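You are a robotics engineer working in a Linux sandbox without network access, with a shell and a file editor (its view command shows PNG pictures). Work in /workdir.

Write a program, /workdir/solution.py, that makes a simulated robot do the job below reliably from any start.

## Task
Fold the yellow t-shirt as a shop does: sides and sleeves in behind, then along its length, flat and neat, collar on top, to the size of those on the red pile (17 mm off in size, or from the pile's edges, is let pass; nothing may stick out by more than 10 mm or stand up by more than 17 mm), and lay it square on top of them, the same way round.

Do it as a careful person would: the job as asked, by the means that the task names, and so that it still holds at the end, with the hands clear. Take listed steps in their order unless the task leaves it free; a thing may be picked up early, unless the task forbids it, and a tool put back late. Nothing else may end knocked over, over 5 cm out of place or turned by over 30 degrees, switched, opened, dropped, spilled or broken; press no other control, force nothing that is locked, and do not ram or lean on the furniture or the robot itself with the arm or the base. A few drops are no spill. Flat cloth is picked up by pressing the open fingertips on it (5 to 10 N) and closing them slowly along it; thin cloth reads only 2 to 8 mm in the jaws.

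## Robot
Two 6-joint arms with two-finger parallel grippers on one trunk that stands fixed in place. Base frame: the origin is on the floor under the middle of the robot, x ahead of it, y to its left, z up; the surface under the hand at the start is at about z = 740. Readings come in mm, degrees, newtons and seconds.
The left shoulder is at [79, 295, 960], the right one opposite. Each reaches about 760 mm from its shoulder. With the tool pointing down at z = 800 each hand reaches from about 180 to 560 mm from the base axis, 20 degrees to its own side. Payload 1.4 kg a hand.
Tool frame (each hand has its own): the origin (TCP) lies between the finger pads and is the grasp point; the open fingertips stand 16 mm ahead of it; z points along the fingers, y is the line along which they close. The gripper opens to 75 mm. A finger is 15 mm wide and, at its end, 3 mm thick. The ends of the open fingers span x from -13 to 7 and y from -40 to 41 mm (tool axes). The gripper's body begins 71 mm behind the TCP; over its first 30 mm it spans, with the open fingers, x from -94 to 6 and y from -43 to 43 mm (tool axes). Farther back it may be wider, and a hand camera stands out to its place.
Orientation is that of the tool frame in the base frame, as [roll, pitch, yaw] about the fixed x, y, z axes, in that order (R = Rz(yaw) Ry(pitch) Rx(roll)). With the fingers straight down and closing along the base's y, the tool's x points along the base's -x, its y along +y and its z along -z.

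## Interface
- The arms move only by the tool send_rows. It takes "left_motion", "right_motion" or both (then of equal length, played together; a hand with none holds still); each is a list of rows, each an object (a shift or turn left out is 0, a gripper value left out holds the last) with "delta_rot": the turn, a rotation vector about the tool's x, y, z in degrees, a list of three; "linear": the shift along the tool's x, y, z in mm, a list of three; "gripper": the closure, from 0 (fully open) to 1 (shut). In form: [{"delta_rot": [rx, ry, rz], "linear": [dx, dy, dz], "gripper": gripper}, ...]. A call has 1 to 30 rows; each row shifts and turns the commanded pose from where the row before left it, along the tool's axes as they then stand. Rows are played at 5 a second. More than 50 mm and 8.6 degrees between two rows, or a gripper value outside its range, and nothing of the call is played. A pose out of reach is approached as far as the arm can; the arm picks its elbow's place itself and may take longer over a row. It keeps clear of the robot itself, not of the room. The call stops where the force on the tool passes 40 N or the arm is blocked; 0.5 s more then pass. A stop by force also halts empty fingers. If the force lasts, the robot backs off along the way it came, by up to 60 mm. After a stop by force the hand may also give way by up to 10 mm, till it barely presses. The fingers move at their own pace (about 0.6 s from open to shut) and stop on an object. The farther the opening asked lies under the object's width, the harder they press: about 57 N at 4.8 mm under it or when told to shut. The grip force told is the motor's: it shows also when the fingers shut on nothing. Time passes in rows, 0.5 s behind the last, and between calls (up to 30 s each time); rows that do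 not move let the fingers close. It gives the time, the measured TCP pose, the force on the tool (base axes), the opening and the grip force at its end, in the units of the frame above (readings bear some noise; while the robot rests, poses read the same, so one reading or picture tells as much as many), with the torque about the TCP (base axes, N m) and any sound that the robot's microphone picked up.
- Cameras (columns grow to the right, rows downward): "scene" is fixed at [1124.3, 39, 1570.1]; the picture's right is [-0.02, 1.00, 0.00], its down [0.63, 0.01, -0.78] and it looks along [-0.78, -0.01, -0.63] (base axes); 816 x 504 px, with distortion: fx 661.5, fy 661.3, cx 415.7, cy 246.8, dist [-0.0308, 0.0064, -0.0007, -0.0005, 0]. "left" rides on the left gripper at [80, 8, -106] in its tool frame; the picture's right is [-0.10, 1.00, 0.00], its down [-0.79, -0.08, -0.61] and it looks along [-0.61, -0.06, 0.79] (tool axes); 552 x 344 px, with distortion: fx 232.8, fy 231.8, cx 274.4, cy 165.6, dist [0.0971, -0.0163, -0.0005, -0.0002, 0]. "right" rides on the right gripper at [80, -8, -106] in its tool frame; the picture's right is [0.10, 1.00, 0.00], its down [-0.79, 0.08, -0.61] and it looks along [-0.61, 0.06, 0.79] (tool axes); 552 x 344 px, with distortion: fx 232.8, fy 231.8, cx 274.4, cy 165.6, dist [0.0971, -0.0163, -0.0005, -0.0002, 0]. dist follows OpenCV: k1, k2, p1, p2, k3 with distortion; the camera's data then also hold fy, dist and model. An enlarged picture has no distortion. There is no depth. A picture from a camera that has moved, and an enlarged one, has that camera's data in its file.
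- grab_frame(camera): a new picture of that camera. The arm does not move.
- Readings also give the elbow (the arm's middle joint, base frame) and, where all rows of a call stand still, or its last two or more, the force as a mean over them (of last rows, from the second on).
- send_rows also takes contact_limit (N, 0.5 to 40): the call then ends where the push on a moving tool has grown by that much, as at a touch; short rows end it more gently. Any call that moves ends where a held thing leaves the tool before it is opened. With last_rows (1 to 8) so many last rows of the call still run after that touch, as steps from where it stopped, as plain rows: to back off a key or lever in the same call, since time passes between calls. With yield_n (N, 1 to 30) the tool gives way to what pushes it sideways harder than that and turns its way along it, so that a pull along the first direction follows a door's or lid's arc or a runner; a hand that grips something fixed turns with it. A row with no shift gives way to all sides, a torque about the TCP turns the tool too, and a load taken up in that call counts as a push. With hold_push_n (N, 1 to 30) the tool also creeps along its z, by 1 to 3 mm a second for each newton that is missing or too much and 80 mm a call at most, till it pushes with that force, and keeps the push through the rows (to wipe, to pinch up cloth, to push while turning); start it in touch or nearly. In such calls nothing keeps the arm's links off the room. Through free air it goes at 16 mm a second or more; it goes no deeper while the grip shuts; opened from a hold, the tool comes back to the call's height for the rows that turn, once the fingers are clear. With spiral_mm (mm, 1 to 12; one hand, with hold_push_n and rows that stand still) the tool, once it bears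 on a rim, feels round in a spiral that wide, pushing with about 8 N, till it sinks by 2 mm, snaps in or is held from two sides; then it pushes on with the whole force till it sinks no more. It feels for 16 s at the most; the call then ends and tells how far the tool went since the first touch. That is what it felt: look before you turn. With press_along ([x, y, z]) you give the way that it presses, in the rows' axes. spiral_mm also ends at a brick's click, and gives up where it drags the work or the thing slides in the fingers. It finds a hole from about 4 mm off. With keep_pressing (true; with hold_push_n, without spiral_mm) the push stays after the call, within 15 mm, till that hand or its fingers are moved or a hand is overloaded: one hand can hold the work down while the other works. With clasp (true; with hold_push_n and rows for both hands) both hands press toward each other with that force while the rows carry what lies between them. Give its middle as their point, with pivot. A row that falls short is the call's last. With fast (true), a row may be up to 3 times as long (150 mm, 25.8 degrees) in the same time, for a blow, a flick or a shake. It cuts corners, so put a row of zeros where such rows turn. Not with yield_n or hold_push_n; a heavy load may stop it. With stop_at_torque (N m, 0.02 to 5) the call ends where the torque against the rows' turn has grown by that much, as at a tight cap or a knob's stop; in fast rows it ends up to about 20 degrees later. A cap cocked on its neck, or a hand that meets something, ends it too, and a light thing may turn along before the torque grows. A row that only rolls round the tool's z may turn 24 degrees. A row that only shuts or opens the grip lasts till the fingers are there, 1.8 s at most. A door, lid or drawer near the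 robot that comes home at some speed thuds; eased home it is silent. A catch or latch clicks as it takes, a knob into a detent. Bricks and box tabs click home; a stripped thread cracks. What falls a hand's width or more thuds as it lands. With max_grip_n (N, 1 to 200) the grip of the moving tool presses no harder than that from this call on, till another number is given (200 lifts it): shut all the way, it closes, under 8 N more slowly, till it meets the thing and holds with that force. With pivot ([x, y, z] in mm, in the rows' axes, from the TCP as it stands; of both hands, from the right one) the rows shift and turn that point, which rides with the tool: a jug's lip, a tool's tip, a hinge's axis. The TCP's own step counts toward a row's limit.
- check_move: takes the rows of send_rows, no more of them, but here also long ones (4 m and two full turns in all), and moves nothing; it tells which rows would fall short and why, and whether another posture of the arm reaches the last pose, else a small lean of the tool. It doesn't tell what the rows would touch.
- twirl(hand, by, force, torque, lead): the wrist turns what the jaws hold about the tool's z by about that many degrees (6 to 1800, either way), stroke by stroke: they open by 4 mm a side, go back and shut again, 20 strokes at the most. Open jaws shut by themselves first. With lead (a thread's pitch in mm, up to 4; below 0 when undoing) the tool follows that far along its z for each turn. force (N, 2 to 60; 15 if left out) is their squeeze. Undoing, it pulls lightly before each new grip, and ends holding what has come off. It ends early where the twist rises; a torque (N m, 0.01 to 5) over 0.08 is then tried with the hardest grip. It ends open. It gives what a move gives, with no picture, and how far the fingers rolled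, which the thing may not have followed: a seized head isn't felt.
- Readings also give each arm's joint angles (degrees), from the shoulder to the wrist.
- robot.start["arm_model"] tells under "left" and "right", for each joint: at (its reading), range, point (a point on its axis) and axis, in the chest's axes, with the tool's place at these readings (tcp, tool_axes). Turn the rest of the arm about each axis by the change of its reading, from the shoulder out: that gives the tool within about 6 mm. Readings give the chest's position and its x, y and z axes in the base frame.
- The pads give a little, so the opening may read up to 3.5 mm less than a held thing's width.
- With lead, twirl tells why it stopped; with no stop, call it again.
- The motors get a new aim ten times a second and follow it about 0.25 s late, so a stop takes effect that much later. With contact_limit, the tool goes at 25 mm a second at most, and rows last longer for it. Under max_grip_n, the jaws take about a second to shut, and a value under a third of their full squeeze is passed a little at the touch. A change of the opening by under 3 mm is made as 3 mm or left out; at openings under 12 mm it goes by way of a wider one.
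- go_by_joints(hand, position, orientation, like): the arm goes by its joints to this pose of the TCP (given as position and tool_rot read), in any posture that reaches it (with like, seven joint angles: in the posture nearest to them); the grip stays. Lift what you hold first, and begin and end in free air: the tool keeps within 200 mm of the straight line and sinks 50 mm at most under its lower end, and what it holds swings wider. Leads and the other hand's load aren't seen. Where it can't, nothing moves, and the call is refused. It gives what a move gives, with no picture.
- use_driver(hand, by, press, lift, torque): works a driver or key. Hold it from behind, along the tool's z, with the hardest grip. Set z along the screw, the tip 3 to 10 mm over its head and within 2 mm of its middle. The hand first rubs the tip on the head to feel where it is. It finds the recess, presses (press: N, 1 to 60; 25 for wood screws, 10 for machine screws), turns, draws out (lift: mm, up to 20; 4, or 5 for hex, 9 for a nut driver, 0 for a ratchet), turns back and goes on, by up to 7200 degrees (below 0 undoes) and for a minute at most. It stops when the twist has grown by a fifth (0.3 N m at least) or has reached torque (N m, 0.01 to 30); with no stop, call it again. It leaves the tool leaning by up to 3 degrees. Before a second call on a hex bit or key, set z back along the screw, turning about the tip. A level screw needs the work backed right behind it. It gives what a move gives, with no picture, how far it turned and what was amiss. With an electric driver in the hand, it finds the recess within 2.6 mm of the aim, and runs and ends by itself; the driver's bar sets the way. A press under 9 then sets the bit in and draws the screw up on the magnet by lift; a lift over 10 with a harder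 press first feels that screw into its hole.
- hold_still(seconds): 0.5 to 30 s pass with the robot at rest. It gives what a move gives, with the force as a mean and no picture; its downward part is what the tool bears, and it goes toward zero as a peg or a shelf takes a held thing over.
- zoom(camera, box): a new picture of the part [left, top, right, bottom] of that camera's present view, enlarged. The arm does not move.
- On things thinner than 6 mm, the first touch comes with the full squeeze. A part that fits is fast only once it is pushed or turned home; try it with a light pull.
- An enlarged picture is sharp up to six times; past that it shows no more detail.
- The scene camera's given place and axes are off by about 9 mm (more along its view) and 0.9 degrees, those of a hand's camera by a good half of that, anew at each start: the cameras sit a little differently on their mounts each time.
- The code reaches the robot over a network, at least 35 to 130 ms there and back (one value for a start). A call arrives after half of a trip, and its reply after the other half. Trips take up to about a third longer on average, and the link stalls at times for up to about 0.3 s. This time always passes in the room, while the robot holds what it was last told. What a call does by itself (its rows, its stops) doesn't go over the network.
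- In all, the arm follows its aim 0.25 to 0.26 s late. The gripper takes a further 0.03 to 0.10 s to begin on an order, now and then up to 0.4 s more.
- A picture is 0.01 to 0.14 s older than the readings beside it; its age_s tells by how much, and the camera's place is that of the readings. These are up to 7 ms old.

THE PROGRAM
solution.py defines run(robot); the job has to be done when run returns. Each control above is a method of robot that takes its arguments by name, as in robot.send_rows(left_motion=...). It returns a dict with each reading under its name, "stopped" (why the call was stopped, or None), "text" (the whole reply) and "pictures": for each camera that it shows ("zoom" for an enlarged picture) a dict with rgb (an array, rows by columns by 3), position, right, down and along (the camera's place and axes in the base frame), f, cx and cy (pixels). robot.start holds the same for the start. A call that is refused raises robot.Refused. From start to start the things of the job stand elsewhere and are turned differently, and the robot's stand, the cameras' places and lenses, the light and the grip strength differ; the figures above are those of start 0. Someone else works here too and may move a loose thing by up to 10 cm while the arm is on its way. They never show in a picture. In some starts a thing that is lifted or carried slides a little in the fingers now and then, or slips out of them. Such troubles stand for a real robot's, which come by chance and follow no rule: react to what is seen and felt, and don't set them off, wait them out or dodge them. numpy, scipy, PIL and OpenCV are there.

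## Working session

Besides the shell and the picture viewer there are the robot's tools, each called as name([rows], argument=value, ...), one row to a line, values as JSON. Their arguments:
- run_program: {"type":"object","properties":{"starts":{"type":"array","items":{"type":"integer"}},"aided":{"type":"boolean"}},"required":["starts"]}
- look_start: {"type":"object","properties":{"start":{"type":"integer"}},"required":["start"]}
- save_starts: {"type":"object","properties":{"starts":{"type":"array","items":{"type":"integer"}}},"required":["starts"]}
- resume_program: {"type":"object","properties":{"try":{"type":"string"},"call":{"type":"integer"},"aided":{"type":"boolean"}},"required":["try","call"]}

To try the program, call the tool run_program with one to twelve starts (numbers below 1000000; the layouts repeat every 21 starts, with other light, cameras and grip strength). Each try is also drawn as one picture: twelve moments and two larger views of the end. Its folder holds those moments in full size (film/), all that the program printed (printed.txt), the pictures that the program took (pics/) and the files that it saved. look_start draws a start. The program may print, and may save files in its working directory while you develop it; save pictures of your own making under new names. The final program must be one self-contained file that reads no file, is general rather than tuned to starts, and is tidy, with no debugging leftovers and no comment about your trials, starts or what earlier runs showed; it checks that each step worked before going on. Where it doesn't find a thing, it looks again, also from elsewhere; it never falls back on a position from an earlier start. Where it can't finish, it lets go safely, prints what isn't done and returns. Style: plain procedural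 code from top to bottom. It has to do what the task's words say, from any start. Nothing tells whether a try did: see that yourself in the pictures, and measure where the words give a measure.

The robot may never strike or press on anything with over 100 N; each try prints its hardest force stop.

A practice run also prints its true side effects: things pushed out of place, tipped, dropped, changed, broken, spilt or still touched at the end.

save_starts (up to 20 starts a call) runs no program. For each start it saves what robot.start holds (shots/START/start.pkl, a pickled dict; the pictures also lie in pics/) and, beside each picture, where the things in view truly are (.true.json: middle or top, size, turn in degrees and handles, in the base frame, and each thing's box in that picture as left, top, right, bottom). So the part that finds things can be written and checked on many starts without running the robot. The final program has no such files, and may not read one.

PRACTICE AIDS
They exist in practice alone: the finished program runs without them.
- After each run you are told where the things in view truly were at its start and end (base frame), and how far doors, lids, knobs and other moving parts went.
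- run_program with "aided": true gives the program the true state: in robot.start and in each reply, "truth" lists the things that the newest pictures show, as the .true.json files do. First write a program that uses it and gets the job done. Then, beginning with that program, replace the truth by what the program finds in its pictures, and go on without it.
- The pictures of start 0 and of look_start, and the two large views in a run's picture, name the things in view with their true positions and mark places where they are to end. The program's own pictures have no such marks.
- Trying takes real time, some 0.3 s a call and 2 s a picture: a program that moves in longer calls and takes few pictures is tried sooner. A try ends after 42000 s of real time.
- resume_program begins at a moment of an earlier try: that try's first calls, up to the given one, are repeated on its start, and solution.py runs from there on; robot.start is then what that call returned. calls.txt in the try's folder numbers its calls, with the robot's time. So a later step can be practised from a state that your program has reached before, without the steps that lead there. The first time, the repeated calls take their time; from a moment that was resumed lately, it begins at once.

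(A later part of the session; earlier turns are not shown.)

View /workdir/start0/pics/000_scene.png

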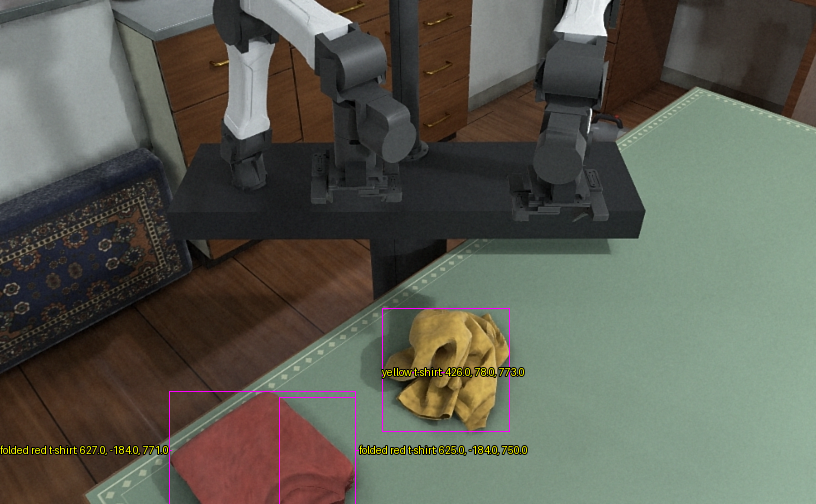

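```bash
cd /workdir/runs; ls; for s in 2 6 12; do echo == $s; grep -h "^LOOK\|^FOLDED\|^MOVE\|^PILE\|ON PILE" 017_start$s/printed.txt | cut -c1-210 | tail -16; done; cat ../dev/ex.py; cat ../dev/rec.py; cat ../dev/show2.py
```

```text
004_start0
005_start0
005_start2
005_start30
005_start33
006_start0
006_start1
006_start11
006_start13
006_start14
006_start16
006_start17
006_start19
006_start20
006_start3
006_start4
006_start5
007_start1
007_start10
007_start12
007_start15
007_start18
007_start2
007_start4
007_start5
007_start6
007_start7
007_start8
007_start9
008_start1
009_start1
010_start1
010_start10
010_start12
010_start15
010_start18
010_start2
010_start4
010_start5
010_start6
010_start7
010_start8
010_start9
011_start12
012_start12
013_start12
014_start12
015_start12
016_start0
016_start10
016_start12
016_start16
016_start2
016_start20
016_start4
016_start5
016_start6
016_start7
016_start8
016_start9
017_start1
017_start10
017_start12
017_start15
017_start2
017_start3
017_start4
017_start5
017_start6
017_start7
017_start8
017_start9
== 2
MOVE tow strain 1.7 cost 0.0  right [588.  -22.  743.9]->[ 374.1 -331.   795.9] jaws [77.3 69. ] lean [35.  0.] {'grip': array([-49.5, -76.5]), 'bend': array([565.8, -67.3]), 'cost': np.float64(1.20354994231183
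LOOK #186 after tow t=52min area 41064 views 5 {'centre': [414.0, -232.0, 794.0], 'top_z': 814.0} [[426.0, -261.0, 771.0]]
FOLDED [ 428.8 -235.6  369.6] [227.8 187.6] out 8.2 in -20.0 ('neck', array([106.3,  16. ]))
ON PILE [ 4.7 23.8] turn 11.3 size [227.8 187.6] off 47.8
MOVE nudge strain 0.3 cost 0.0  right [ 498.  -302.   783.1]->[ 481.7 -337.2  795.9] jaws [136.2 128.7] lean [10. 15.] 
LOOK #198 after nudge t=57min area 40940 views 5 {'centre': [414.0, -241.0, 793.0], 'top_z': 815.0} [[426.0, -261.0, 771.0]]
FOLDED [ 423.4 -248.   364.7] [220.3 190. ] out 8.0 in -12.0 ('neck', array([106.8,  -1.7]))
ON PILE [-0.4 11.2] turn 6.3 size [220.3 190. ] off 23.8
MOVE nudge strain 0.2 cost 0.0  right [ 480.  -328.   783.1]->[ 471.5 -346.8  795.9] jaws [125.3 117.7] lean [10.  24.8] 
LOOK #210 after nudge t=62min area 40744 views 5 {'centre': [414.0, -246.0, 794.0], 'top_z': 818.0} [[426.0, -261.0, 771.0]]
FOLDED [ 423.7 -252.4  361.1] [219.8 190.1] out 11.4 in -16.1 ('neck', array([102.1, -11.5]))
ON PILE [0.1 6.8] turn 2.7 size [219.8 190.1] off 12.1
MOVE nudge strain 0.4 cost 0.0  right [ 480.  -336.   783.1]->[ 476.2 -346.1  795.9] jaws [123.9 127.4] lean [10. 15.] 
LOOK #222 after nudge t=69min area 41096 views 5 {'centre': [415.0, -249.0, 794.0], 'top_z': 822.0} [[426.0, -261.0, 771.0]]
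FOLDED [ 425.7 -256.1  358.6] [222.  191.9] out 9.1 in -17.2 ('neck', array([103.6, -13.4]))
ON PILE [2.2 3.1] turn 0.2 size [222.  191.9] off 3.6
== 6
MOVE tow strain 2.8 cost 0.0  left [584.  -72.  744.4]->[ 308.  -339.   795.9] jaws [37.8 33.2] lean [40. 62.] {'grip': array([-102.2,  -74.3]), 'bend': array([ 558.1, -145.8]), 'cost': np.float64(2.04136599007
LOOK #198 after tow t=62min area 44476 views 5 {'centre': [383.0, -251.0, 793.0], 'top_z': 818.0} [[405.0, -263.0, 771.0]]
FOLDED [ 394.2 -253.    15.3] [240.9 188. ] out 3.5 in -10.4 ('neck', array([115.9,  -3.7]))
ON PILE [-8.1  9.1] turn 12.1 size [240.9 188. ] off 36.5
MOVE nudge strain 0.3 cost 0.0  right [ 482.  -230.   781.9]->[ 498.1 -258.8  795.9] jaws [14.7  5.3] lean [0. 0.] 
LOOK #210 after nudge t=68min area 44168 views 5 {'centre': [387.0, -254.0, 793.0], 'top_z': 821.0} [[405.0, -263.0, 771.0]]
FOLDED [ 400.4 -257.2   13. ] [243.3 188.4] out 4.3 in -26.0 ('neck', array([104.6, -20.7]))
ON PILE [-2.2  4.5] turn 9.8 size [243.3 188.4] off 26.6
MOVE nudge strain 0.2 cost 0.0  right [ 474.  -322.   783.1]->[ 462.4 -343.1  795.9] jaws [138.7 128.8] lean [10.  0.] 
LOOK #222 after nudge t=73min area 44976 views 5 {'centre': [387.0, -259.0, 793.0], 'top_z': 820.0} [[405.0, -263.0, 771.0]]
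FOLDED [ 399.5 -262.9    9.9] [242.9 192.8] out 8.6 in -19.3 ('neck', array([110.5, -26.5]))
ON PILE [-3.3 -1.1] turn 6.8 size [242.9 192.8] off 16.1
MOVE nudge strain 0.2 cost 0.0  right [ 334.  -196.   783.1]->[ 343.4 -180.1  795.9] jaws [134.4 127.7] lean [10.  0.] 
LOOK #234 after nudge t=79min area 44256 views 5 {'centre': [388.0, -255.0, 793.0], 'top_z': 818.0} [[405.0, -263.0, 771.0]]
FOLDED [ 401.2 -259.3    8.5] [238.5 193.3] out 7.7 in -17.6 ('neck', array([110. , -20.1]))
ON PILE [-1.5  2.4] turn 5.3 size [238.5 193.3] off 13.9
== 12
MOVE length strain 4.3 cost 0.0  right [ 350.  -176.   741.3]->[694.1 -29.6 768.1] jaws [-157.  -156.6] lean [10.  48.4] left [292.  -36.  744.1]->[633.4 109.2 768.1] jaws [23. 23.] lean [35.  35.5] 
LOOK #312 after length t=104min area 36684 views 5 {'centre': [588.0, 6.0, 756.0], 'top_z': 788.0} 
FOLDED [591.3   5.1  25.7] [196.5 189.6] out 6.2 in -8.5 ('neck', array([ 44. , -27.9]))
PILE [ 461.4 -399.4    8.7] [217.3 185.1] []
MOVE tow strain 1.5 cost 0.0  right [582.  -90.  742.5]->[ 426.4 -484.   796.1] jaws [84.4 66.8] lean [20.  24.5] {'grip': array([-49.6, -81.7]), 'bend': array([ 562.7, -198.9]), 'cost': np.float64(1.2222763345
LOOK #334 after tow t=110min area 39540 views 7 {'centre': [463.0, -386.0, 796.0], 'top_z': 818.0} [[466.0, -403.0, 771.0], [466.0, -394.0, 750.0]]
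FOLDED [ 473.9 -386.    13.1] [215.1 193.6] out 2.2 in -20.3 ('neck', array([ 95.1, -24.3]))
ON PILE [14.4 11.4] turn 4.4 size [215.1 193.6] off 22.1
MOVE nudge strain 0.2 cost 0.0  right [ 450.  -474.   783.3]->[ 432.3 -486.3  796.1] jaws [74.8 71.9] lean [10.  24.8] 
LOOK #350 after nudge t=114min area 39480 views 7 {'centre': [455.0, -404.0, 795.0], 'top_z': 819.0} [[466.0, -403.0, 771.0], [466.0, -394.0, 750.0]]
FOLDED [ 464.9 -403.5    4.9] [214.2 191.9] out 3.4 in -19.7 ('neck', array([ 96.2, -25.9]))
ON PILE [ 2.9 -4.5] turn -3.8 size [214.2 191.9] off 11.9
MOVE nudge strain 0.3 cost 0.0  right [ 514.  -318.   783.3]->[ 505.2 -308.7  796.1] jaws [60.1 59.2] lean [10. 15.] 
LOOK #365 after nudge t=117min area 39340 views 7 {'centre': [455.0, -401.0, 795.0], 'top_z': 819.0} [[466.0, -403.0, 771.0], [466.0, -394.0, 750.0]]
FOLDED [ 464.9 -400.3    7.1] [214.1 192.5] out 4.8 in -18.8 ('neck', array([ 96.8, -16.7]))
ON PILE [ 3.3 -1.4] turn -1.6 size [214.1 192.5] off 6.1
"""Experimental operations."""
from dbg import *
def pull(bot,grips,ends,last=16.,lean=0.,weight=4.,slack=35):
    tracks=[arc(bot,g[0],e,0,last) for g,e in zip(grips,ends)]; way=unit(np.mean([e-g[0] for g,e in zip(grips,ends)],0)); n=len(tracks[0])
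    a=np.radians(lean)*np.linspace(0,1,n+1)[1:]; f=np.c_[-np.sin(a)[:,None]*way,-np.cos(a)]*np.linspace(0.5,weight,n)[:,None]
    moves=[plan_move(bot,{h:g+(slack,) for h,g in zip(hs,grips)},dict(zip(hs,tracks)),np.zeros(n),25,f) for hs in itertools.permutations(HANDS,len(grips))]
    m=min(moves,key=lambda m:m.strain); m.way=way; m.speeds=220
    for h in m.paths:
        t0,T0=tip_pose(bot.arms[h],m.starts[h]); t1,T1=tip_pose(bot.arms[h],m.paths[h][-1])
        print('  plan',h,'strain %.1f'%m.strain,t0,'jaws %.0f'%wrap(bearing(T0[:,1])-bearing(way),180),'->',t1,'back lean %.0f side %.0f'%(np.degrees(np.arctan2(-T1[:2,2]@way,-T1[2,2])),np.degrees(np.arcsin(np.cross(way,T1[:2,2])))))
    return m
def fold_over(bot,m,opening,comb=0,comb_z=12,tag='',gap=30):
    assert m.strain<UNFIT
    ok=pinch(bot,m.starts,opening); w=np.r_[m.way,0]
    if not ok:
        for h in m.paths: bot.robot.grab_frame(camera=h)
        let_go(bot,m.paths); return False
    for h in m.paths:
        off=tip_now(bot,h)-tip_pose(bot.arms[h],m.starts[h])[0]; print('  got',h,off,bot.reply[h+'_gripper_width'])
        off[2]=0; shift=off-2*w*(off@w); n=len(m.paths[h])
        m.paths[h]=shifted(bot,h,m.paths[h],off+(shift-off)*np.linspace(0,1,n+1)[1:,None])
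        bot.robot.grab_frame(camera=h)
    ok=ok and play(bot,m.paths,speed=m.speeds) and all(holding(bot,h) for h in m.paths)
    for h in m.paths:
        print('  laid',h,tip_now(bot,h)-tip_pose(bot.arms[h],m.paths[h][-1])[0]); peek(bot,tip_now(bot,h),90,tag=f'{tag} held {h}'); bot.robot.grab_frame(camera=h)
    paths={}
    for h in m.paths:
        q=joints_aimed(bot,h); dz=np.array([0,0,np.clip(bot.table_z+comb_z-tip_now(bot,h)[2],-10,5)])*(comb>0)
        qs=[shifted(bot,h,q,s) for s in (0.5*w,w+dz*0.5,w*comb/2+dz,w*comb+dz)]
        paths[h]=qs+[backed_off(bot,h,qs[-1],z) for z in (25,80,160)]
    play(bot,paths,[gap],np.array([150,150,130,130,150,300,450]))
    print('  ok',ok); return ok
def corner_grip(shirt,place,inset,reach=40):
    tip=tip_near(shirt,place,reach)
    if tip is None: tip=shirt.outline[length(shirt.outline-place).argmin()]
    inward=unit(shirt.points[length(shirt.points-tip)<35].mean(0)-tip)
    return tip+inset*inward,bearing(inward)
def edge_grip(shirt,place,inset):
    tip=shirt.outline[length(shirt.outline-place).argmin()]; inward=unit(shirt.points[length(shirt.points-tip)<30].mean(0)-tip)
    return tip+inset*inward,bearing(inward)
def plan_slide(bot,start,end,points,z,across=None,hands_ok=HANDS):
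    """Press on `points` (frame of the pose) and move the pose from start to end."""
    swing=wrap(end[2]-start[2]); n=int(max(length(end[:2]-start[:2])/35,abs(swing)/9,2))+1
    poses=np.linspace(start,np.r_[end[:2],start[2]+swing],n+1); tracks=np.moveaxis(placed(poses,points),1,0)
    yaws=np.arange(0,360,15.); leans=np.arange(-30,51,2.5); best=None
    def options(hand,track):
        tips=at_height(track[None,:,None],z+7*np.abs(np.sin(np.radians(leans))))
        q=joints_for(bot.arms[hand],tips,pointing_down(yaws[:,None,None]+poses[None,:,None,2],leans))
        c=strain(bot,hand,q)+0.5*(leans/40)**2+0.3*(q[...,5]/90)**2
        pick=np.round(ndimage.gaussian_filter1d(c.argmin(2).astype(float),1,axis=1,mode='nearest')).astype(int)
        q=np.take_along_axis(q,pick[...,None,None],2)[:,:,0]; c=np.take_along_axis(c,pick[...,None],2)[...,0].max(1)
        if across is not None: c=c+(wrap(yaws+90-across,180)/50)**2
        return [(c[i],q[i]) for i in np.argsort(c)[:6]]
    for hands in itertools.permutations(hands_ok,len(points)):
        for combo in itertools.product(*[options(h,t) for h,t in zip(hands,tracks)]):
            cost=sum(c for c,_ in combo)
            if len(hands)==2:
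                gap=room_between(*[arm_balls(bot.arms[h],q) for h,(_,q) in zip(hands,combo)]).min(); cost+=3*np.exp(-max(gap,0)/15)+UNFIT*(gap<7)
            if best is None or cost<best.strain: best=SimpleNamespace(strain=cost,paths={h:q for h,(_,q) in zip(hands,combo)})
    return best
def slide(bot,m,force=3.,opening=75,mu=0.5,tag=''):
    print('  slide strain',m.strain); assert m.strain<UNFIT
    travel(bot,{h:backed_off(bot,h,m.paths[h][0],130) if h in m.paths else PARKED for h in HANDS},opening); regain_aim(bot)
    paths={}
    for h,q in m.paths.items():
        arm=bot.arms[h]; tips=tip_pose(arm,q)[0]; way=unit(np.gradient(tips*[1,1,0],axis=0))
        paths[h]=[backed_off(bot,h,q[0],40),backed_off(bot,h,q[0],12),pushing(arm,q[0],[0,0,-force])]+[pushing(arm,p,w*mu*force+[0,0,-force]) for p,w in zip(q[1:],way[1:])]
    n=len(paths[h]); play(bot,paths,speed=np.r_[260,130,130,[200]*(n-3)])
    for h,q in m.paths.items():
        T=tip_pose(bot.arms[h],joints_now(bot,h))[1]
        print('  slid',h,tip_now(bot,h)-tip_pose(bot.arms[h],q[-1])[0],'way',way[-1],'twist',turn_about_vertical(T,tip_pose(bot.arms[h],q[-1])[1]),bot.reply[h+'_force']); bot.robot.grab_frame(camera=h)
    play(bot,{h:[backed_off(bot,h,joints_now(bot,h),z) for z in (1,30,90)] for h in m.paths},speed=np.array([200,200,400]))
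def climb(bot,grip,jaws,track,turns,opening,tag=''):
    moves=[plan_move(bot,{h:(grip,jaws,35)},{h:track},turns,8) for h in HANDS]; m=min(moves,key=lambda m:m.strain); h,=m.paths
    print('  climb',h,m.strain); assert m.strain<UNFIT
    ok=pinch(bot,m.starts,opening); off=tip_now(bot,h)-tip_pose(bot.arms[h],m.starts[h])[0]; print('  got',off,bot.reply[h+'_gripper_width']); bot.robot.grab_frame(camera=h)
    path=shifted(bot,h,m.paths[h],off*[1,1,0]); n=len(path)
    for a,b in zip([0,n//2,3*n//4],[n//2,3*n//4,n]):
        play(bot,{h:path[a:b]},speed=200); peek(bot,tip_now(bot,h)+[40,80,-30],230,tag=f'{tag} climb {b}')
    print('  laid',tip_now(bot,h)-tip_pose(bot.arms[h],path[-1])[0],bot.reply[h+'_gripper_width']); bot.robot.grab_frame(camera=h)
    let_go(bot,m.paths)
def box_of(pose,size): return to_table(pose,np.array(size)/2*[[1,1],[1,-1],[-1,-1],[-1,1],[1,1]])

def by_corner(bot,shirt,pack,size,z0,goal,z1,lift,corner=(-1,-1),opening=36,inset=20,sweep=45,tag=''):
    grip,jaws=corner_grip(shirt,to_table(pack,size/2*corner),inset,30); own=from_table(pack,grip); end=to_table(goal,own)
    way=unit(end-goal[:2]); swing=wrap(goal[2]-pack[2]); full=lift>250
    s=np.linspace(1,0,8); down=at_height(end-way*((0.85*lift+sweep)*s)[:,None],z1+14+(lift-14)*np.interp(s,[0,0.15,0.85,1],[0,0.12,0.9,1]))
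    H=max(z0,z1)+lift; out=unit(grip-pack[:2])
    up=at_height(grip-out*np.array([0,0.1,0.25,0.4])[:,None]*lift*full,np.r_[z0+20,z0+0.3*(H-z0),z0+0.65*(H-z0),H])
    across=between(up[-1],at_height(down[0,:2],H),max(length(up[-1,:2]-down[0,:2])/60,abs(swing)/15,2))
    track=np.vstack([up,across,down[1:]]); turns=swing*np.r_[np.zeros(4),np.linspace(0,1,len(across)+1)[1:],np.ones(7)]
    moves=[plan_move(bot,{h:(grip,jaws,25)},{h:track},turns,8) for h in HANDS]; m=min(moves,key=lambda m:m.strain); h,=m.paths
    m.starts[h]=shifted(bot,h,m.starts[h],[0,0,z0-bot.table_z])
    print('  corner',h,m.strain,'swing',swing,'twist',turn_about_vertical(*tip_pose(bot.arms[h],np.array([m.paths[h][-1],m.starts[h]]))[1])); assert m.strain<UNFIT
    ok=pinch(bot,m.starts,opening); off=tip_now(bot,h)-tip_pose(bot.arms[h],m.starts[h])[0]; print('  got',off,bot.reply[h+'_gripper_width']); bot.robot.grab_frame(camera=h)
    path=shifted(bot,h,m.paths[h],np.r_[turn(2,swing)[:2,:2]@off[:2],0]*np.linspace(0,1,len(track))[:,None]); n=len(path)
    for a,b in zip([0,n-7,n-4],[n-7,n-4,n]):
        play(bot,{h:path[a:b]},speed=260 if a==0 else 200); t=tip_now(bot,h); peek(bot,np.r_[t[:2]-60*way,(t[2]+z1)/2],280,tag=f'{tag} {b}')
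    print('  laid',tip_now(bot,h)-tip_pose(bot.arms[h],path[-1])[0],bot.reply[h+'_gripper_width']); bot.robot.grab_frame(camera=h)
    let_go(bot,m.paths)

def truth_line(bot,tag):
    print('  ',tag,[(t['centre'],t.get('yaw') or (t['top_z'],round(float(bearing(np.array(t['neck'])-t['centre'])),1))) for t in bot.robot.truth])
def plan_drag(bot,shirt,pack,size,goal,lift,trail=195.):
    grip,jaws=corner_grip(shirt,to_table(pack,size/2*[-1,-1]),20,30); end=to_table(goal,from_table(pack,grip))
    first=bearing(grip-pack[:2]); last=first+wrap(goal[2]-pack[2]); end=end-8*heading(last)
    r,a=(x.ravel() for x in np.meshgrid(np.arange(240,441,20.),np.arange(-60,61,2.)))
    via=end-r[:,None]*heading(last+a); P=np.concatenate([np.linspace(grip+0*via,via,8),between(via,end+0*via,14)]); H=[first+0*r]
    for step in np.diff(P,axis=0): H.append(H[-1]+np.degrees(length(step)/trail*np.sin(np.radians(bearing(step)-H[-1]))))
    H=np.array(H); h='right'
    cost=(wrap(H[-1]-last)/1.5)**2+(a/12)**2+ease(laying_room(bot,h,via)+0*r)+length(via-grip)/300+np.abs(wrap(bearing(via-grip)-first))/60
    i=cost.argmin(); P,H=P[:,i],H[:,i]; print('  via',via[i],r[i],a[i],'headings',H[[0,7,14,-1]],last)
    togo=np.r_[np.cumsum(length(np.diff(P,axis=0))[::-1])[::-1],0]
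    x=lift**2/(lift+130); d=np.r_[np.linspace(togo[0]-10,x+15,11),[(k*lift)**2/(k*lift+130) for k in (0.95,0.7,0.4,0)]]
    z=np.r_[np.interp(d[:11],[x+15,160,300,380],[bot.pile.top+lift,bot.pile.top+0.7*lift,bot.pile.top+30,bot.table_z+45]),bot.pile.top+14+(lift-14)*np.array([0.95,0.7,0.4,0])]; z[0]=bot.table_z+25
    f=lambda v:np.interp(-d,-togo,v); track=np.c_[f(P[:,0]),f(P[:,1]),z]; print(track)
    m=plan_move(bot,{h:(grip,jaws,25)},{h:track},f(H)-first,8); m.headings=f(H); m.end=end; return m
def drag(bot,m,tag):
    h,=m.paths; print('  drag strain',m.strain); assert m.strain<UNFIT
    assert pinch(bot,m.starts,36); off=tip_now(bot,h)-tip_pose(bot.arms[h],m.starts[h])[0]; print('  got',off,bot.reply[h+'_gripper_width']); bot.robot.grab_frame(camera=h)
    path=shifted(bot,h,m.paths[h],off*[1,1,0]); n=len(path); cuts=[0,6,9,11,n]
    for a,b in zip(cuts,cuts[1:]):
        play(bot,{h:path[a:b]},speed=260); t=tip_now(bot,h); peek(bot,np.r_[t[:2]-100*heading(m.headings[b-1]),790],230,tag=f'{tag} {b}'); bot.robot.grab_frame(camera=h)
        truth_line(bot,f'{b} tip {t} model {m.headings[b-1]:.0f}')
    print('  laid',tip_now(bot,h)-tip_pose(bot.arms[h],path[-1])[0],bot.reply[h+'_gripper_width'])
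    let_go(bot,m.paths)
def relay(bot,shirt,pack,size,goal,lift,tag):
    grip,jaws=corner_grip(shirt,to_table(pack,size/2*[-1,-1]),20,30); end=to_table(goal,from_table(pack,grip)); way=unit(end-goal[:2]); end=end-8*way
    z=lift*np.array([0.15,0.45,0.75,1]); out=unit(grip-pack[:2]); h='right'; swing=wrap(goal[2]-pack[2])
    up=at_height(grip-out*(z**2/(z+90))[:,None],bot.pile.top+z+8); z=lift*np.array([1,0.85,0.65,0.45,0.3,0.15,0])
    down=at_height(end-way*(z**2/(z+130))[:,None],bot.pile.top+14+z*(lift-14)/lift)
    m=plan_move(bot,{h:(grip,jaws,25)},{h:np.vstack([up,down])},swing*np.r_[0,0,0.3,0.7,np.ones(7)],8); print('  relay',m.strain); assert m.strain<UNFIT
    m.starts[h]=shifted(bot,h,m.starts[h],[0,0,bot.pile.top-bot.table_z])
    assert pinch(bot,m.starts,36); off=tip_now(bot,h)-tip_pose(bot.arms[h],m.starts[h])[0]; print('  got',off,bot.reply[h+'_gripper_width'])
    path=shifted(bot,h,m.paths[h],off*[1,1,0])
    for a,b in ((0,5),(5,11)):
        play(bot,{h:path[a:b]},speed=260); t=tip_now(bot,h); peek(bot,np.r_[t[:2]-60*way,(t[2]+790)/2],280,tag=f'{tag} {b}'); truth_line(bot,f'{b} tip {t}')
    let_go(bot,m.paths)
"""Development wrapper: logs calls and keeps pictures with the readings beside them."""
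import time, pickle, cv2, numpy as np, os
class Rec:
    def __init__(s,robot,verbose=True):
        s._r=robot; s.start=robot.start; s.Refused=robot.Refused; s.n=0; s.t0=time.time(); s.last=robot.start; s.verbose=verbose
        s.truth=robot.start.get('truth')
        s.part=0; s.f=open('log.pkl','wb'); s._keep('start',{},robot.start)
        print('wall start',time.strftime('%H:%M:%S'))
    def _keep(s,name,k,r):
        d={a:b for a,b in r.items() if a!='pictures'}
        d['pictures']={c:dict(p,rgb=cv2.imencode('.jpg',p['rgb'],[cv2.IMWRITE_JPEG_QUALITY,92,cv2.IMWRITE_JPEG_SAMPLING_FACTOR,cv2.IMWRITE_JPEG_SAMPLING_FACTOR_444])[1]) for c,p in r.get('pictures',{}).items()}
        if s.f.tell()>20e6: s.part+=1; s.f=open(f'log{s.part}.pkl','wb')
        pickle.dump((s.n,name,k,d),s.f); s.f.flush()
    def note(s,name,**k):
        pickle.dump((s.n,'note:'+name,k,{}),s.f); s.f.flush()
    def __getattr__(s,name):
        def call(**k):
            t=time.time(); s.n+=1
            r=getattr(s._r,name)(**k)
            s._keep(name,k,r)
            if r.get('truth'): s.truth=r['truth']
            if 'time_s' in r:
                s.last=r
                if s.verbose:
                    ex=[f'{a}: {b}' for a,b in r.items() if 'reach' in a or 'sound' in a or 'heard' in a]
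                    print(f"  #{s.n} {name} t={r['time_s']} real={time.time()-t:.0f}/{time.time()-s.t0:.0f}",*[f"{h[0].upper()} {r[h+'_position']} F{r[h+'_force']} w{r[h+'_gripper_width']}" for h in('left','right')],r['stopped'] or '',*ex,flush=True)
            return r
        return call
def load(path):
    out=[]
    for part in ['']+list(range(1,20)):
        if not os.path.exists(f'{path}/log{part}.pkl'): break
        with open(f'{path}/log{part}.pkl','rb') as f:
            while True:
                try: e=pickle.load(f)
                except Exception: break
                out.append(e)
    return out
def dec(p): return dict(p,rgb=cv2.imdecode(p['rgb'],1)) if p['rgb'].ndim<3 else p
"""show2.py run what,what [starts] cols= : close top views of packs"""
from dbg import *
import glob,os
ims=[];lab=[]; opt=dict(a.split('=') for a in sys.argv[3:] if '=' in a); S=[a for a in sys.argv[3:] if '=' not in a]
runs=[f'{sys.argv[1]}_start{s}' for s in S] or sorted((os.path.basename(p) for p in glob.glob(f'/workdir/runs/{sys.argv[1]}_*')),key=lambda r:int(r.split('start')[1]))
size=int(opt.get('size',340)); res=float(opt.get('res',1.1))
for r in runs:
    for name,bot,views,k in looks(r):
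        if name not in sys.argv[2].split(','): continue
        o=k['outline']; on=k['height']>40; c=bot.pile.pose[:2] if on else (o.max(0)+o.min(0))/2
        V=[v for v in views if v.camera!='scene']; z=bot.table_z+k['height']+(6 if k['height']>10 else 0)
        V=sorted(V,key=lambda v:length(camera_pose(bot,v)[0][:2]-c)+1000*(seen_at(bot,v,v.masks[...,1].copy(),at_height(to_table(np.r_[c,0],corners_of([120,120]))[None],z).astype('f4')).min()<128))
        im=top_view(bot,V,c,size,res,z).copy(); P=lambda p:top_px(np.array(p),c,size,res)
        if on: cv2.polylines(im,[P(to_table(bot.pile.pose,corners_of([229,189])))],True,(0,0,255),1,cv2.LINE_AA)
        cv2.polylines(im,[P(o)],True,(255,255,255),1,cv2.LINE_AA)
        for p in k.get('marks',[]): cv2.drawMarker(im,tuple(P(p).tolist()),(0,0,0),cv2.MARKER_CROSS,9)
        y=[t for t in k.get('truth') or [] if 'yellow' in t['name']]
        ims.append(im); lab.append(f"{r.split('start')[1]} #{k['n']} {name} "+(f"h{y[0]['top_z']-(782 if on else 740):.0f}" if y else ''))
sheet(ims,'/workdir/view/a.png',int(opt.get('cols',6)),labels=lab)
```

```bash
cd /workdir/dev; sed -n 100,135p parts/p2_sight.py; sed -n 218,390p parts/p2_sight.py
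```

```text
        if len(rows) > 20 and rows[0] > 0:
            found[finger] = x - 28 + columns[:5].mean(), y - 24.5 + rows[:5].mean()
    return found


def whole_view(bot, camera, picture):
    """A camera's whole picture, with its colours sorted and the marks in it that serve to calibrate."""
    lens = {key: picture[key] for key in ("f", "fy", "cx", "cy", "dist") if key in picture}
    view = SimpleNamespace(camera=camera, lens=lens, rgb=picture["rgb"], told=told_pose(picture), nudge=np.zeros(3),
                           masks=colour_masks(picture["rgb"], bot.casts[camera]))
    hidden = np.zeros(view.rgb.shape[:2], bool)
    if camera in HANDS:
        hidden = gripper_mask(camera, bot.reply[camera + "_gripper_width"] < 25)
        view.q = read_joints(bot.reply, camera)
        view.torques = weight_torques(AS_TOLD[camera], view.q)
    view.rim = table_rim(view.lens, view.masks[..., 0].copy(), hidden)
    view.masks[hidden] = 0
    return view


def snap(bot, camera):
    return whole_view(bot, camera, bot.robot.grab_frame(camera=camera)["pictures"][camera])


def camera_pose(bot, view, arm=None):
    """The true place and axes of the camera that took a view."""
    if view.camera not in HANDS:
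        return view.told[0] + bot.scene_errors[:3], view.told[1] @ twist(bot.scene_errors[3:] + view.nudge)
    arm = arm or bot.arms[view.camera]
    tip, tool = tip_pose(arm, view.q + joint_error(arm, view.torques))
    place, axes = bot.mounts[view.camera]
    return tip + tool @ (place + arm.camera_shift), tool @ axes @ twist(arm.camera_turn + view.nudge)


# ---------------------------------------------------------------- calibration on the table's rim



def settle_view(bot, view):
    """Take out what play in the joints has left of a single view's error."""
    sides = rim_sides(bot, view)

    def misfit(nudge):
        view.nudge = nudge
        return np.r_[rim_misfit(*camera_pose(bot, view), view.rim[:, 0], sides, bot.table, bot.table_z) * view.lens["f"], nudge / 0.2]

    view.nudge = least_squares(misfit, np.zeros(3), loss="cauchy", f_scale=1.5, max_nfev=12).x


def table_room(bot, points):
    """How far points lie inside the table's rim."""
    return (bot.table[1:] - points @ heading(bot.table[0] + 90 * np.arange(4)).T).min(-1)


def wake(robot):
    """All that the program knows about the robot, set up from the start's readings."""
    start = robot.start
    bot = SimpleNamespace(robot=robot, reply=start, aim={hand: read_joints(start, hand) for hand in HANDS}, aim_lost=set(),
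                          table=None, table_z=TABLE_HEIGHT, pile=None, mounts={}, lenses={}, fingertips={},
                          casts={camera: colour_cast(picture["rgb"]) for camera, picture in start["pictures"].items()})
    set_errors(bot, np.r_[ARM_ERRORS, ARM_ERRORS, np.zeros(6)])
    for hand in HANDS:
        tip, tool = tip_pose(AS_TOLD[hand], bot.aim[hand])
        place, axes = told_pose(start["pictures"][hand])
        bot.mounts[hand] = tool.T @ (place - tip), tool.T @ axes
        bot.lenses[hand] = start["pictures"][hand]
    bot.views = [whole_view(bot, camera, picture) for camera, picture in start["pictures"].items()]
    bot.lookouts = {hand: lookouts(hand) for hand in HANDS}
    return bot


def survey(bot):
    for posture in SURVEY:
        travel(bot, {hand: posture for hand in HANDS}, FULL_OPENING)
        bot.views += [snap(bot, hand) for hand in HANDS]
    bot.fingertips = {hand: fingertip_pixels(bot, hand) for hand in HANDS}
    guess_table(bot)
    calibrate(bot, (20, 12, 7, 4, 2, 1.2, 1))


# ---------------------------------------------------------------- the table seen from above

CELL = 2.0
MAP_ORIGIN = np.array([-200.0, -900.0])
MAP_SHAPE = (600, 900)


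def map_points(cells):
    return MAP_ORIGIN + CELL * np.asarray(cells, float)


def map_value(layer, points):
    return ndimage.map_coordinates(layer, np.moveaxis((points - MAP_ORIGIN) / CELL, -1, 0), order=1, output=float, mode="nearest")


def lookouts(hand):
    """Postures from which a hand can look, high above the table and on its own side of the robot."""
    q = np.random.default_rng(0).uniform([-75, -30, 30, 30, 35, -110], [45, 60, 130, 82, 145, 110], (12000, 6))
    balls = arm_balls(AS_TOLD[hand], q)
    tip, tool = tip_pose(AS_TOLD[hand], q)
    return q[(room_around(balls, 930) > 10) & (tip[:, 2] > 930) & ((SIDE[hand] * balls[..., 1] - BALL_RADII).min(1) > 20)
             & (SIDE[hand] * tip[:, 1] > 60) & (balls[:, 5:, 0].min(1) > 90) & (tool[:, 2, 2] < -0.6)][:2500]


def sight_quality(bot, hand, postures, points):
    """How well a hand's camera sees each point from each posture: 0 for not at all, 1 for straight from above."""
    tip, tool = tip_pose(bot.arms[hand], postures)
    place = tip + tool @ bot.mounts[hand][0]
    sight = points - place[:, None]
    clear = np.pad(~ndimage.binary_dilation(gripper_mask(hand), iterations=5)[10:-10, 10:-10], 10)
    x, y = np.moveaxis(np.clip(pixels_of(bot.lenses[hand], sight @ (tool @ bot.mounts[hand][1])), 0, [551, 343]).astype(int), -1, 0)
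    seen = clear[y, x]
    for z in PLATFORM[:, 2]:
        crossing = place[:, None, :2] + sight[..., :2] * (z - place[:, None, 2:]) / sight[..., 2:]
        seen &= ((crossing < PLATFORM[0, :2]) | (crossing > PLATFORM[1, :2])).any(-1)
    return seen * (0.3 + 0.7 * (sight[..., 2] / length(sight)) ** 2)


def look_at(bot, points, views, hands=HANDS):
    """New views of places on the table, from the postures that add most to the given views.

    Gives none where these already show the places about as well as they can be seen.
    """
    points = at_height(points[np.linspace(0, len(points) - 1, 120).astype(int)], bot.table_z)
    quality = {hand: sight_quality(bot, hand, bot.lookouts[hand], points) for hand in hands}
    covered = {hand: np.zeros(len(points)) for hand in HANDS}
    for view in views:
        if view.camera in HANDS:
            seen = sight_quality(bot, view.camera, as_true(bot.arms[view.camera], view.q)[None], points)[0]
            covered[view.camera] = np.maximum(covered[view.camera], seen)
    best = np.max([quality[hand].max(0) for hand in hands], 0)
    if len(views) > 3 and (np.maximum(*covered.values()) < 0.78 * best).sum() < 2:
        return []
    goals = {}
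    for hand in sorted(hands, key=lambda h: -quality[h].sum(1).max()):
        gain = (np.maximum(quality[hand] - np.maximum(*covered.values()), 0) ** 1.5
                + 0.1 * np.maximum(quality[hand] - covered[hand], 0) + 0.02 * quality[hand]).sum(1)
        goals[hand] = bot.lookouts[hand][gain.argmax()]
        covered[hand] = np.maximum(covered[hand], quality[hand][gain.argmax()])
    travel(bot, goals, FULL_OPENING)
    if hands == HANDS:
        regain_aim(bot)
    new = [snap(bot, hand) for hand in hands]
    if len(bot.views) < 50 and hands == HANDS:
        bot.views += new
        calibrate(bot, (1,))
    for view in new:
        settle_view(bot, view)
    return new


def seen_at(bot, view, layer, points):
    """What a layer of a view shows at a grid of points in space; 0 outside the picture."""
    place, axes = camera_pose(bot, view)
    pixels = pixels_of(view.lens, (points - place.astype(np.float32)) @ axes.astype(np.float32))
    return cv2.remap(layer, pixels.astype(np.float32), None, cv2.INTER_LINEAR)


def colour_map(bot, views, colour, z):
    """The largest patch at height z that some view shows in a colour (1 yellow, 2 red) and none shows as bare.

    The far scene camera counts only where the hands' cameras show nothing.
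    """
    points = at_height(map_points(np.moveaxis(np.indices(MAP_SHAPE), 0, -1)), z).astype(np.float32)
    near, far = np.zeros((2,) + MAP_SHAPE + (3,), bool)
    for view in views:
        shown = near if view.camera in HANDS else far
        shown |= seen_at(bot, view, view.masks, points) > [230, 127, 127]
    shown = np.where(cv2.morphologyEx(near.any(-1).astype(np.uint8), cv2.MORPH_CLOSE, disk(12))[..., None], near, far)
    bare = shown[..., 0] | (shown[..., 2] if colour == 1 and z > bot.pile.top else False)
    patch = shown[..., colour] & ~bare & (table_room(bot, points[..., :2]) > (12 if colour == 2 else -8))
    patch = cv2.morphologyEx(patch.astype(np.uint8), cv2.MORPH_CLOSE, disk(1))
    labels, count = ndimage.label(cv2.morphologyEx(patch, cv2.MORPH_OPEN, disk(1)))
    largest = 1 + np.argmax(np.bincount(labels.ravel(), minlength=2)[1:])
    return ndimage.binary_fill_holes(labels == largest)


def outline_of(patch):
    """The rim of a patch as points 4 mm apart, counter-clockwise."""
    contour = max(cv2.findContours(patch.astype(np.uint8), cv2.RETR_EXTERNAL, cv2.CHAIN_APPROX_NONE)[0], key=len)
    ring = map_points(ndimage.gaussian_filter1d(contour[:, 0, ::-1].astype(float), 1.3, axis=0, mode="wrap"))
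    along = np.r_[0, np.cumsum(length(np.diff(ring, axis=0)))]
    return np.stack([np.interp(np.arange(0, along[-1], 4.0), along, x) for x in ring.T], 1)


def shape_of(patch):
    """A patch with its outline, its cells and a map of the distance from it (below 0 inside)."""
    inside, outside = (cv2.distanceTransform(x.astype(np.uint8), cv2.DIST_L2, 5) for x in (patch, ~patch))
    return SimpleNamespace(patch=patch, outline=outline_of(patch), points=map_points(np.argwhere(patch)),
                           distance=CELL * np.where(patch, 0.5 - inside, outside - 0.5))


def find_patch(bot, colour, z, near, name):
    """Look for a coloured thing round the points `near`, or all over the table; look again till it is seen whole."""
    everywhere = np.mgrid[100:800:35, -750:750:35].reshape(2, -1).T.astype(float)
    everywhere = everywhere[table_room(bot, everywhere) > 0]
    views, shape = [], None
    for _ in range(6):
        new = look_at(bot, everywhere if near is None else near, views)
        if not new:
            break
        views += new if views else [snap(bot, "scene")] + new
        patch = colour_map(bot, views, colour, z)
        shape = shape_of(patch) if patch.sum() * CELL ** 2 > 8000 else None
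        near = None if shape is None else map_points(np.argwhere(np.abs(shape.distance - 10) < 15))
    if shape is None:
        raise GiveUp(f"the {name} was not found")
    shape.views = views
    return shape
```

```bash
cd /workdir/dev; ./py show2.py 017 length,tow cols=6 res=1.15; cd ../runs; grep -h "^LOOK\|^FOLDED\|^MOVE\|^PILE" 017_start2/printed.txt | cut -c1-230 | head -24;  grep -h "^LOOK\|^FOLDED\|^MOVE\|^PILE" 017_start6/printed.txt | cut -c1-230 | sed -n 12,28p
```

```text
PILE [ 422.8 -258.4  358.3] [218.4 180. ] [([426.0, -261.0, 771.0], -92.0)]
LOOK #44 after heap t=2min area 32196 views 5 {'centre': [394.0, 143.0, 772.0], 'top_z': 857.0} 
MOVE line strain 0.3 cost 0.0 [460.  580.   82.5] left [327.7 230.4 739.9]->[460.  580.  754.9] jaws [ 124.3 -175.7] lean [ 0. 15.] 
LOOK #56 after line t=14min area 54460 views 5 {'centre': [424.0, 391.0, 755.0], 'top_z': 790.0} 
MOVE ends strain 1.3 cost 0.6 [660.  160.  352.5] left [442.6 587.7 741.2]->[689.4 383.1 755. ] jaws [70.4 41.1] lean [10. 30.] right [392.7 195.1 744. ]->[630.6 -63.1 755. ] jaws [99.5 86.3] lean [35. 30.] 
LOOK #71 after ends t=19min area 92672 views 7 {'centre': [589.0, 193.0, 747.0], 'top_z': 774.0} 
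MOVE shoulders strain 1.5 cost 6.7 [340.  180.  157.5] right [429.4 212.5 743.9]->[283.3  43.1 754.9] jaws [138.2 163.5] lean [35.  0.] left [655.2 391.1 743.9]->[396.7 316.9 754.9] jaws [128.2 152.9] lean [35.  0.] 
LOOK #86 after shoulders t=25min area 142240 views 5 {'centre': [474.0, 133.0, 744.0], 'top_z': 767.0} 
MOVE side strain 2.9 cost 0.0  right [296.  -40.  741.7]->[368.8 157.9 761.9] jaws [59.8 56.9] lean [15.  35.5] left [614.  -68.  744.8]->[634.7 -11.8 761.9] jaws [49.8 56.9] lean [44.  67.5] 
LOOK #109 after side t=31min area 109860 views 5 {'centre': [485.0, 153.0, 746.0], 'top_z': 773.0} 
MOVE slide strain 1.5 cost 0.0 [ 396.8  -34.8 -127.5] left [430.8 307.4 744.5]->[338.7 135.9 744.2] jaws [ 69.2 142.5] lean [5.  2.5] right [462.1 108.3 747.7]->[538.4 108.7 748.2] jaws [ 84.2 157.5] lean [32.5 37.5] 
LOOK #123 after slide t=33min area 110344 views 7 {'centre': [504.0, 145.0, 745.0], 'top_z': 772.0} 
MOVE side strain 1.6 cost 0.0  right [302.  198.  742.3]->[437.2  67.2 761.9] jaws [155.9 149.5] lean [20. 15.] left [562.  378.  741.1]->[620.1 321.8 761.9] jaws [135.9 132.9] lean [10. 30.] 
LOOK #143 after side t=38min area 77148 views 5 {'centre': [526.0, 126.0, 748.0], 'top_z': 777.0} 
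FOLDED [ 532.   133.2 -133.3] [430.1 179.5] out 8.0 in -18.5 ('neck', array([204.5,  -2.3]))
MOVE slide strain 1.0 cost 0.0 [ 478.1   39.9 -180. ] left [599.6 241.3 746.3]->[603.1  64.9 747.4] jaws [91.7 45. ] lean [20. 30.] right [447.3   6.9 745.1]->[328.1  14.9 743.9] jaws [121.7  75. ] lean [10. nan] 
LOOK #154 after slide t=41min area 75236 views 5 {'centre': [481.0, 47.0, 747.0], 'top_z': 774.0} 
FOLDED [ 491.5   49.9 -173.7] [428.7 176.2] out 7.7 in -17.5 ('neck', array([205.6,  -1.8]))
MOVE length strain 5.1 cost 0.0  right [326.  -46.  741.1]->[689.3  -5.6 767.9] jaws [-173.7 -172.3] lean [10.  48.4] left [300.  106.  743.9]->[681.3 148.4 767.9] jaws [6.3 4. ] lean [35.  48.4] 
LOOK #166 after length t=47min area 35008 views 5 {'centre': [623.0, 65.0, 756.0], 'top_z': 794.0} 
FOLDED [623.1  62.1  10.2] [203.1 181. ] out 5.2 in -18.9 ('neck', array([38.7,  1.1]))
PILE [ 423.5 -259.2  358.4] [217.8 179.4] [([426.0, -261.0, 771.0], -92.0)]
MOVE tow strain 1.7 cost 0.0  right [588.  -22.  743.9]->[ 374.1 -331.   795.9] jaws [77.3 69. ] lean [35.  0.] {'grip': array([-49.5, -76.5]), 'bend': array([565.8, -67.3]), 'cost': np.float64(1.203549942311832), 'skew': np.float
LOOK #186 after tow t=52min area 41064 views 5 {'centre': [414.0, -232.0, 794.0], 'top_z': 814.0} [[426.0, -261.0, 771.0]]
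LOOK #121 after side t=34min area 111984 views 5 {'centre': [504.0, 172.0, 746.0], 'top_z': 770.0} 
MOVE slide strain 2.2 cost 0.0 [ 434.   -34.1 -127.5] left [500.5 322.  744.8]->[391.  156.4 744.2] jaws [ 58.3 142.5] lean [7.5 2.5] right [429.8 160.  747.9]->[545.1  69.7 748.1] jaws [ 88.3 172.5] lean [35.  37.5] 
LOOK #132 after slide t=36min area 110560 views 5 {'centre': [544.0, 141.0, 745.0], 'top_z': 768.0} 
MOVE side strain 0.5 cost 0.0  right [358.  198.  743.2]->[474.5  77.  761.9] jaws [133.9 132.1] lean [28. 30.] left [608.  370.  743.2]->[666.9 308.8 761.9] jaws [133.9 132. ] lean [28. 30.] 
LOOK #155 after side t=46min area 76668 views 7 {'centre': [570.0, 119.0, 748.0], 'top_z': 779.0} 
FOLDED [ 575.9  127.  -134. ] [428.8 180.3] out 5.7 in -17.1 ('neck', array([202.9,  -0.1]))
MOVE slide strain 1.2 cost 0.0 [ 516.2   -0.1 -180. ] left [627.3 216.3 746.8]->[616.2  24.9 747.9] jaws [91. 45.] lean [25. 35.] right [489.7   1.7 745.7]->[366.2 -25.1 744.5] jaws [106.  60.] lean [15.  5.] 
LOOK #166 after slide t=48min area 76532 views 5 {'centre': [516.0, -1.0, 748.0], 'top_z': 777.0} 
FOLDED [ 526.8   -0.9 -177.1] [431.8 179.9] out 8.1 in -18.4 ('neck', array([206. ,  -0.2]))
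MOVE length strain 2.6 cost 0.0  right [350.  -84.  741.1]->[723.1 -65.3 767.9] jaws [-177.1  171.2] lean [10. 60.] left [336.   70.  743.9]->[721.6  89.3 767.9] jaws [2.9 5.7] lean [35. 62.] 
LOOK #178 after length t=53min area 41060 views 5 {'centre': [670.0, 10.0, 754.0], 'top_z': 786.0} 
FOLDED [683.8   5.5   1.8] [243.7 177.2] out 5.0 in -22.0 ('neck', array([105.7,  13.2]))
PILE [ 402.8 -261.6    3.2] [217.8 179.6] [([405.0, -262.0, 771.0], -87.0)]
MOVE tow strain 2.8 cost 0.0  left [584.  -72.  744.4]->[ 308.  -339.   795.9] jaws [37.8 33.2] lean [40. 62.] {'grip': array([-102.2,  -74.3]), 'bend': array([ 558.1, -145.8]), 'cost': np.float64(2.041365990070002), 'skew': np.fl
LOOK #198 after tow t=62min area 44476 views 5 {'centre': [383.0, -251.0, 793.0], 'top_z': 818.0} [[405.0, -263.0, 771.0]]
FOLDED [ 394.2 -253.    15.3] [240.9 188. ] out 3.5 in -10.4 ('neck', array([115.9,  -3.7]))
MOVE nudge strain 0.3 cost 0.0  right [ 482.  -230.   781.9]->[ 498.1 -258.8  795.9] jaws [14.7  5.3] lean [0. 0.] 
```

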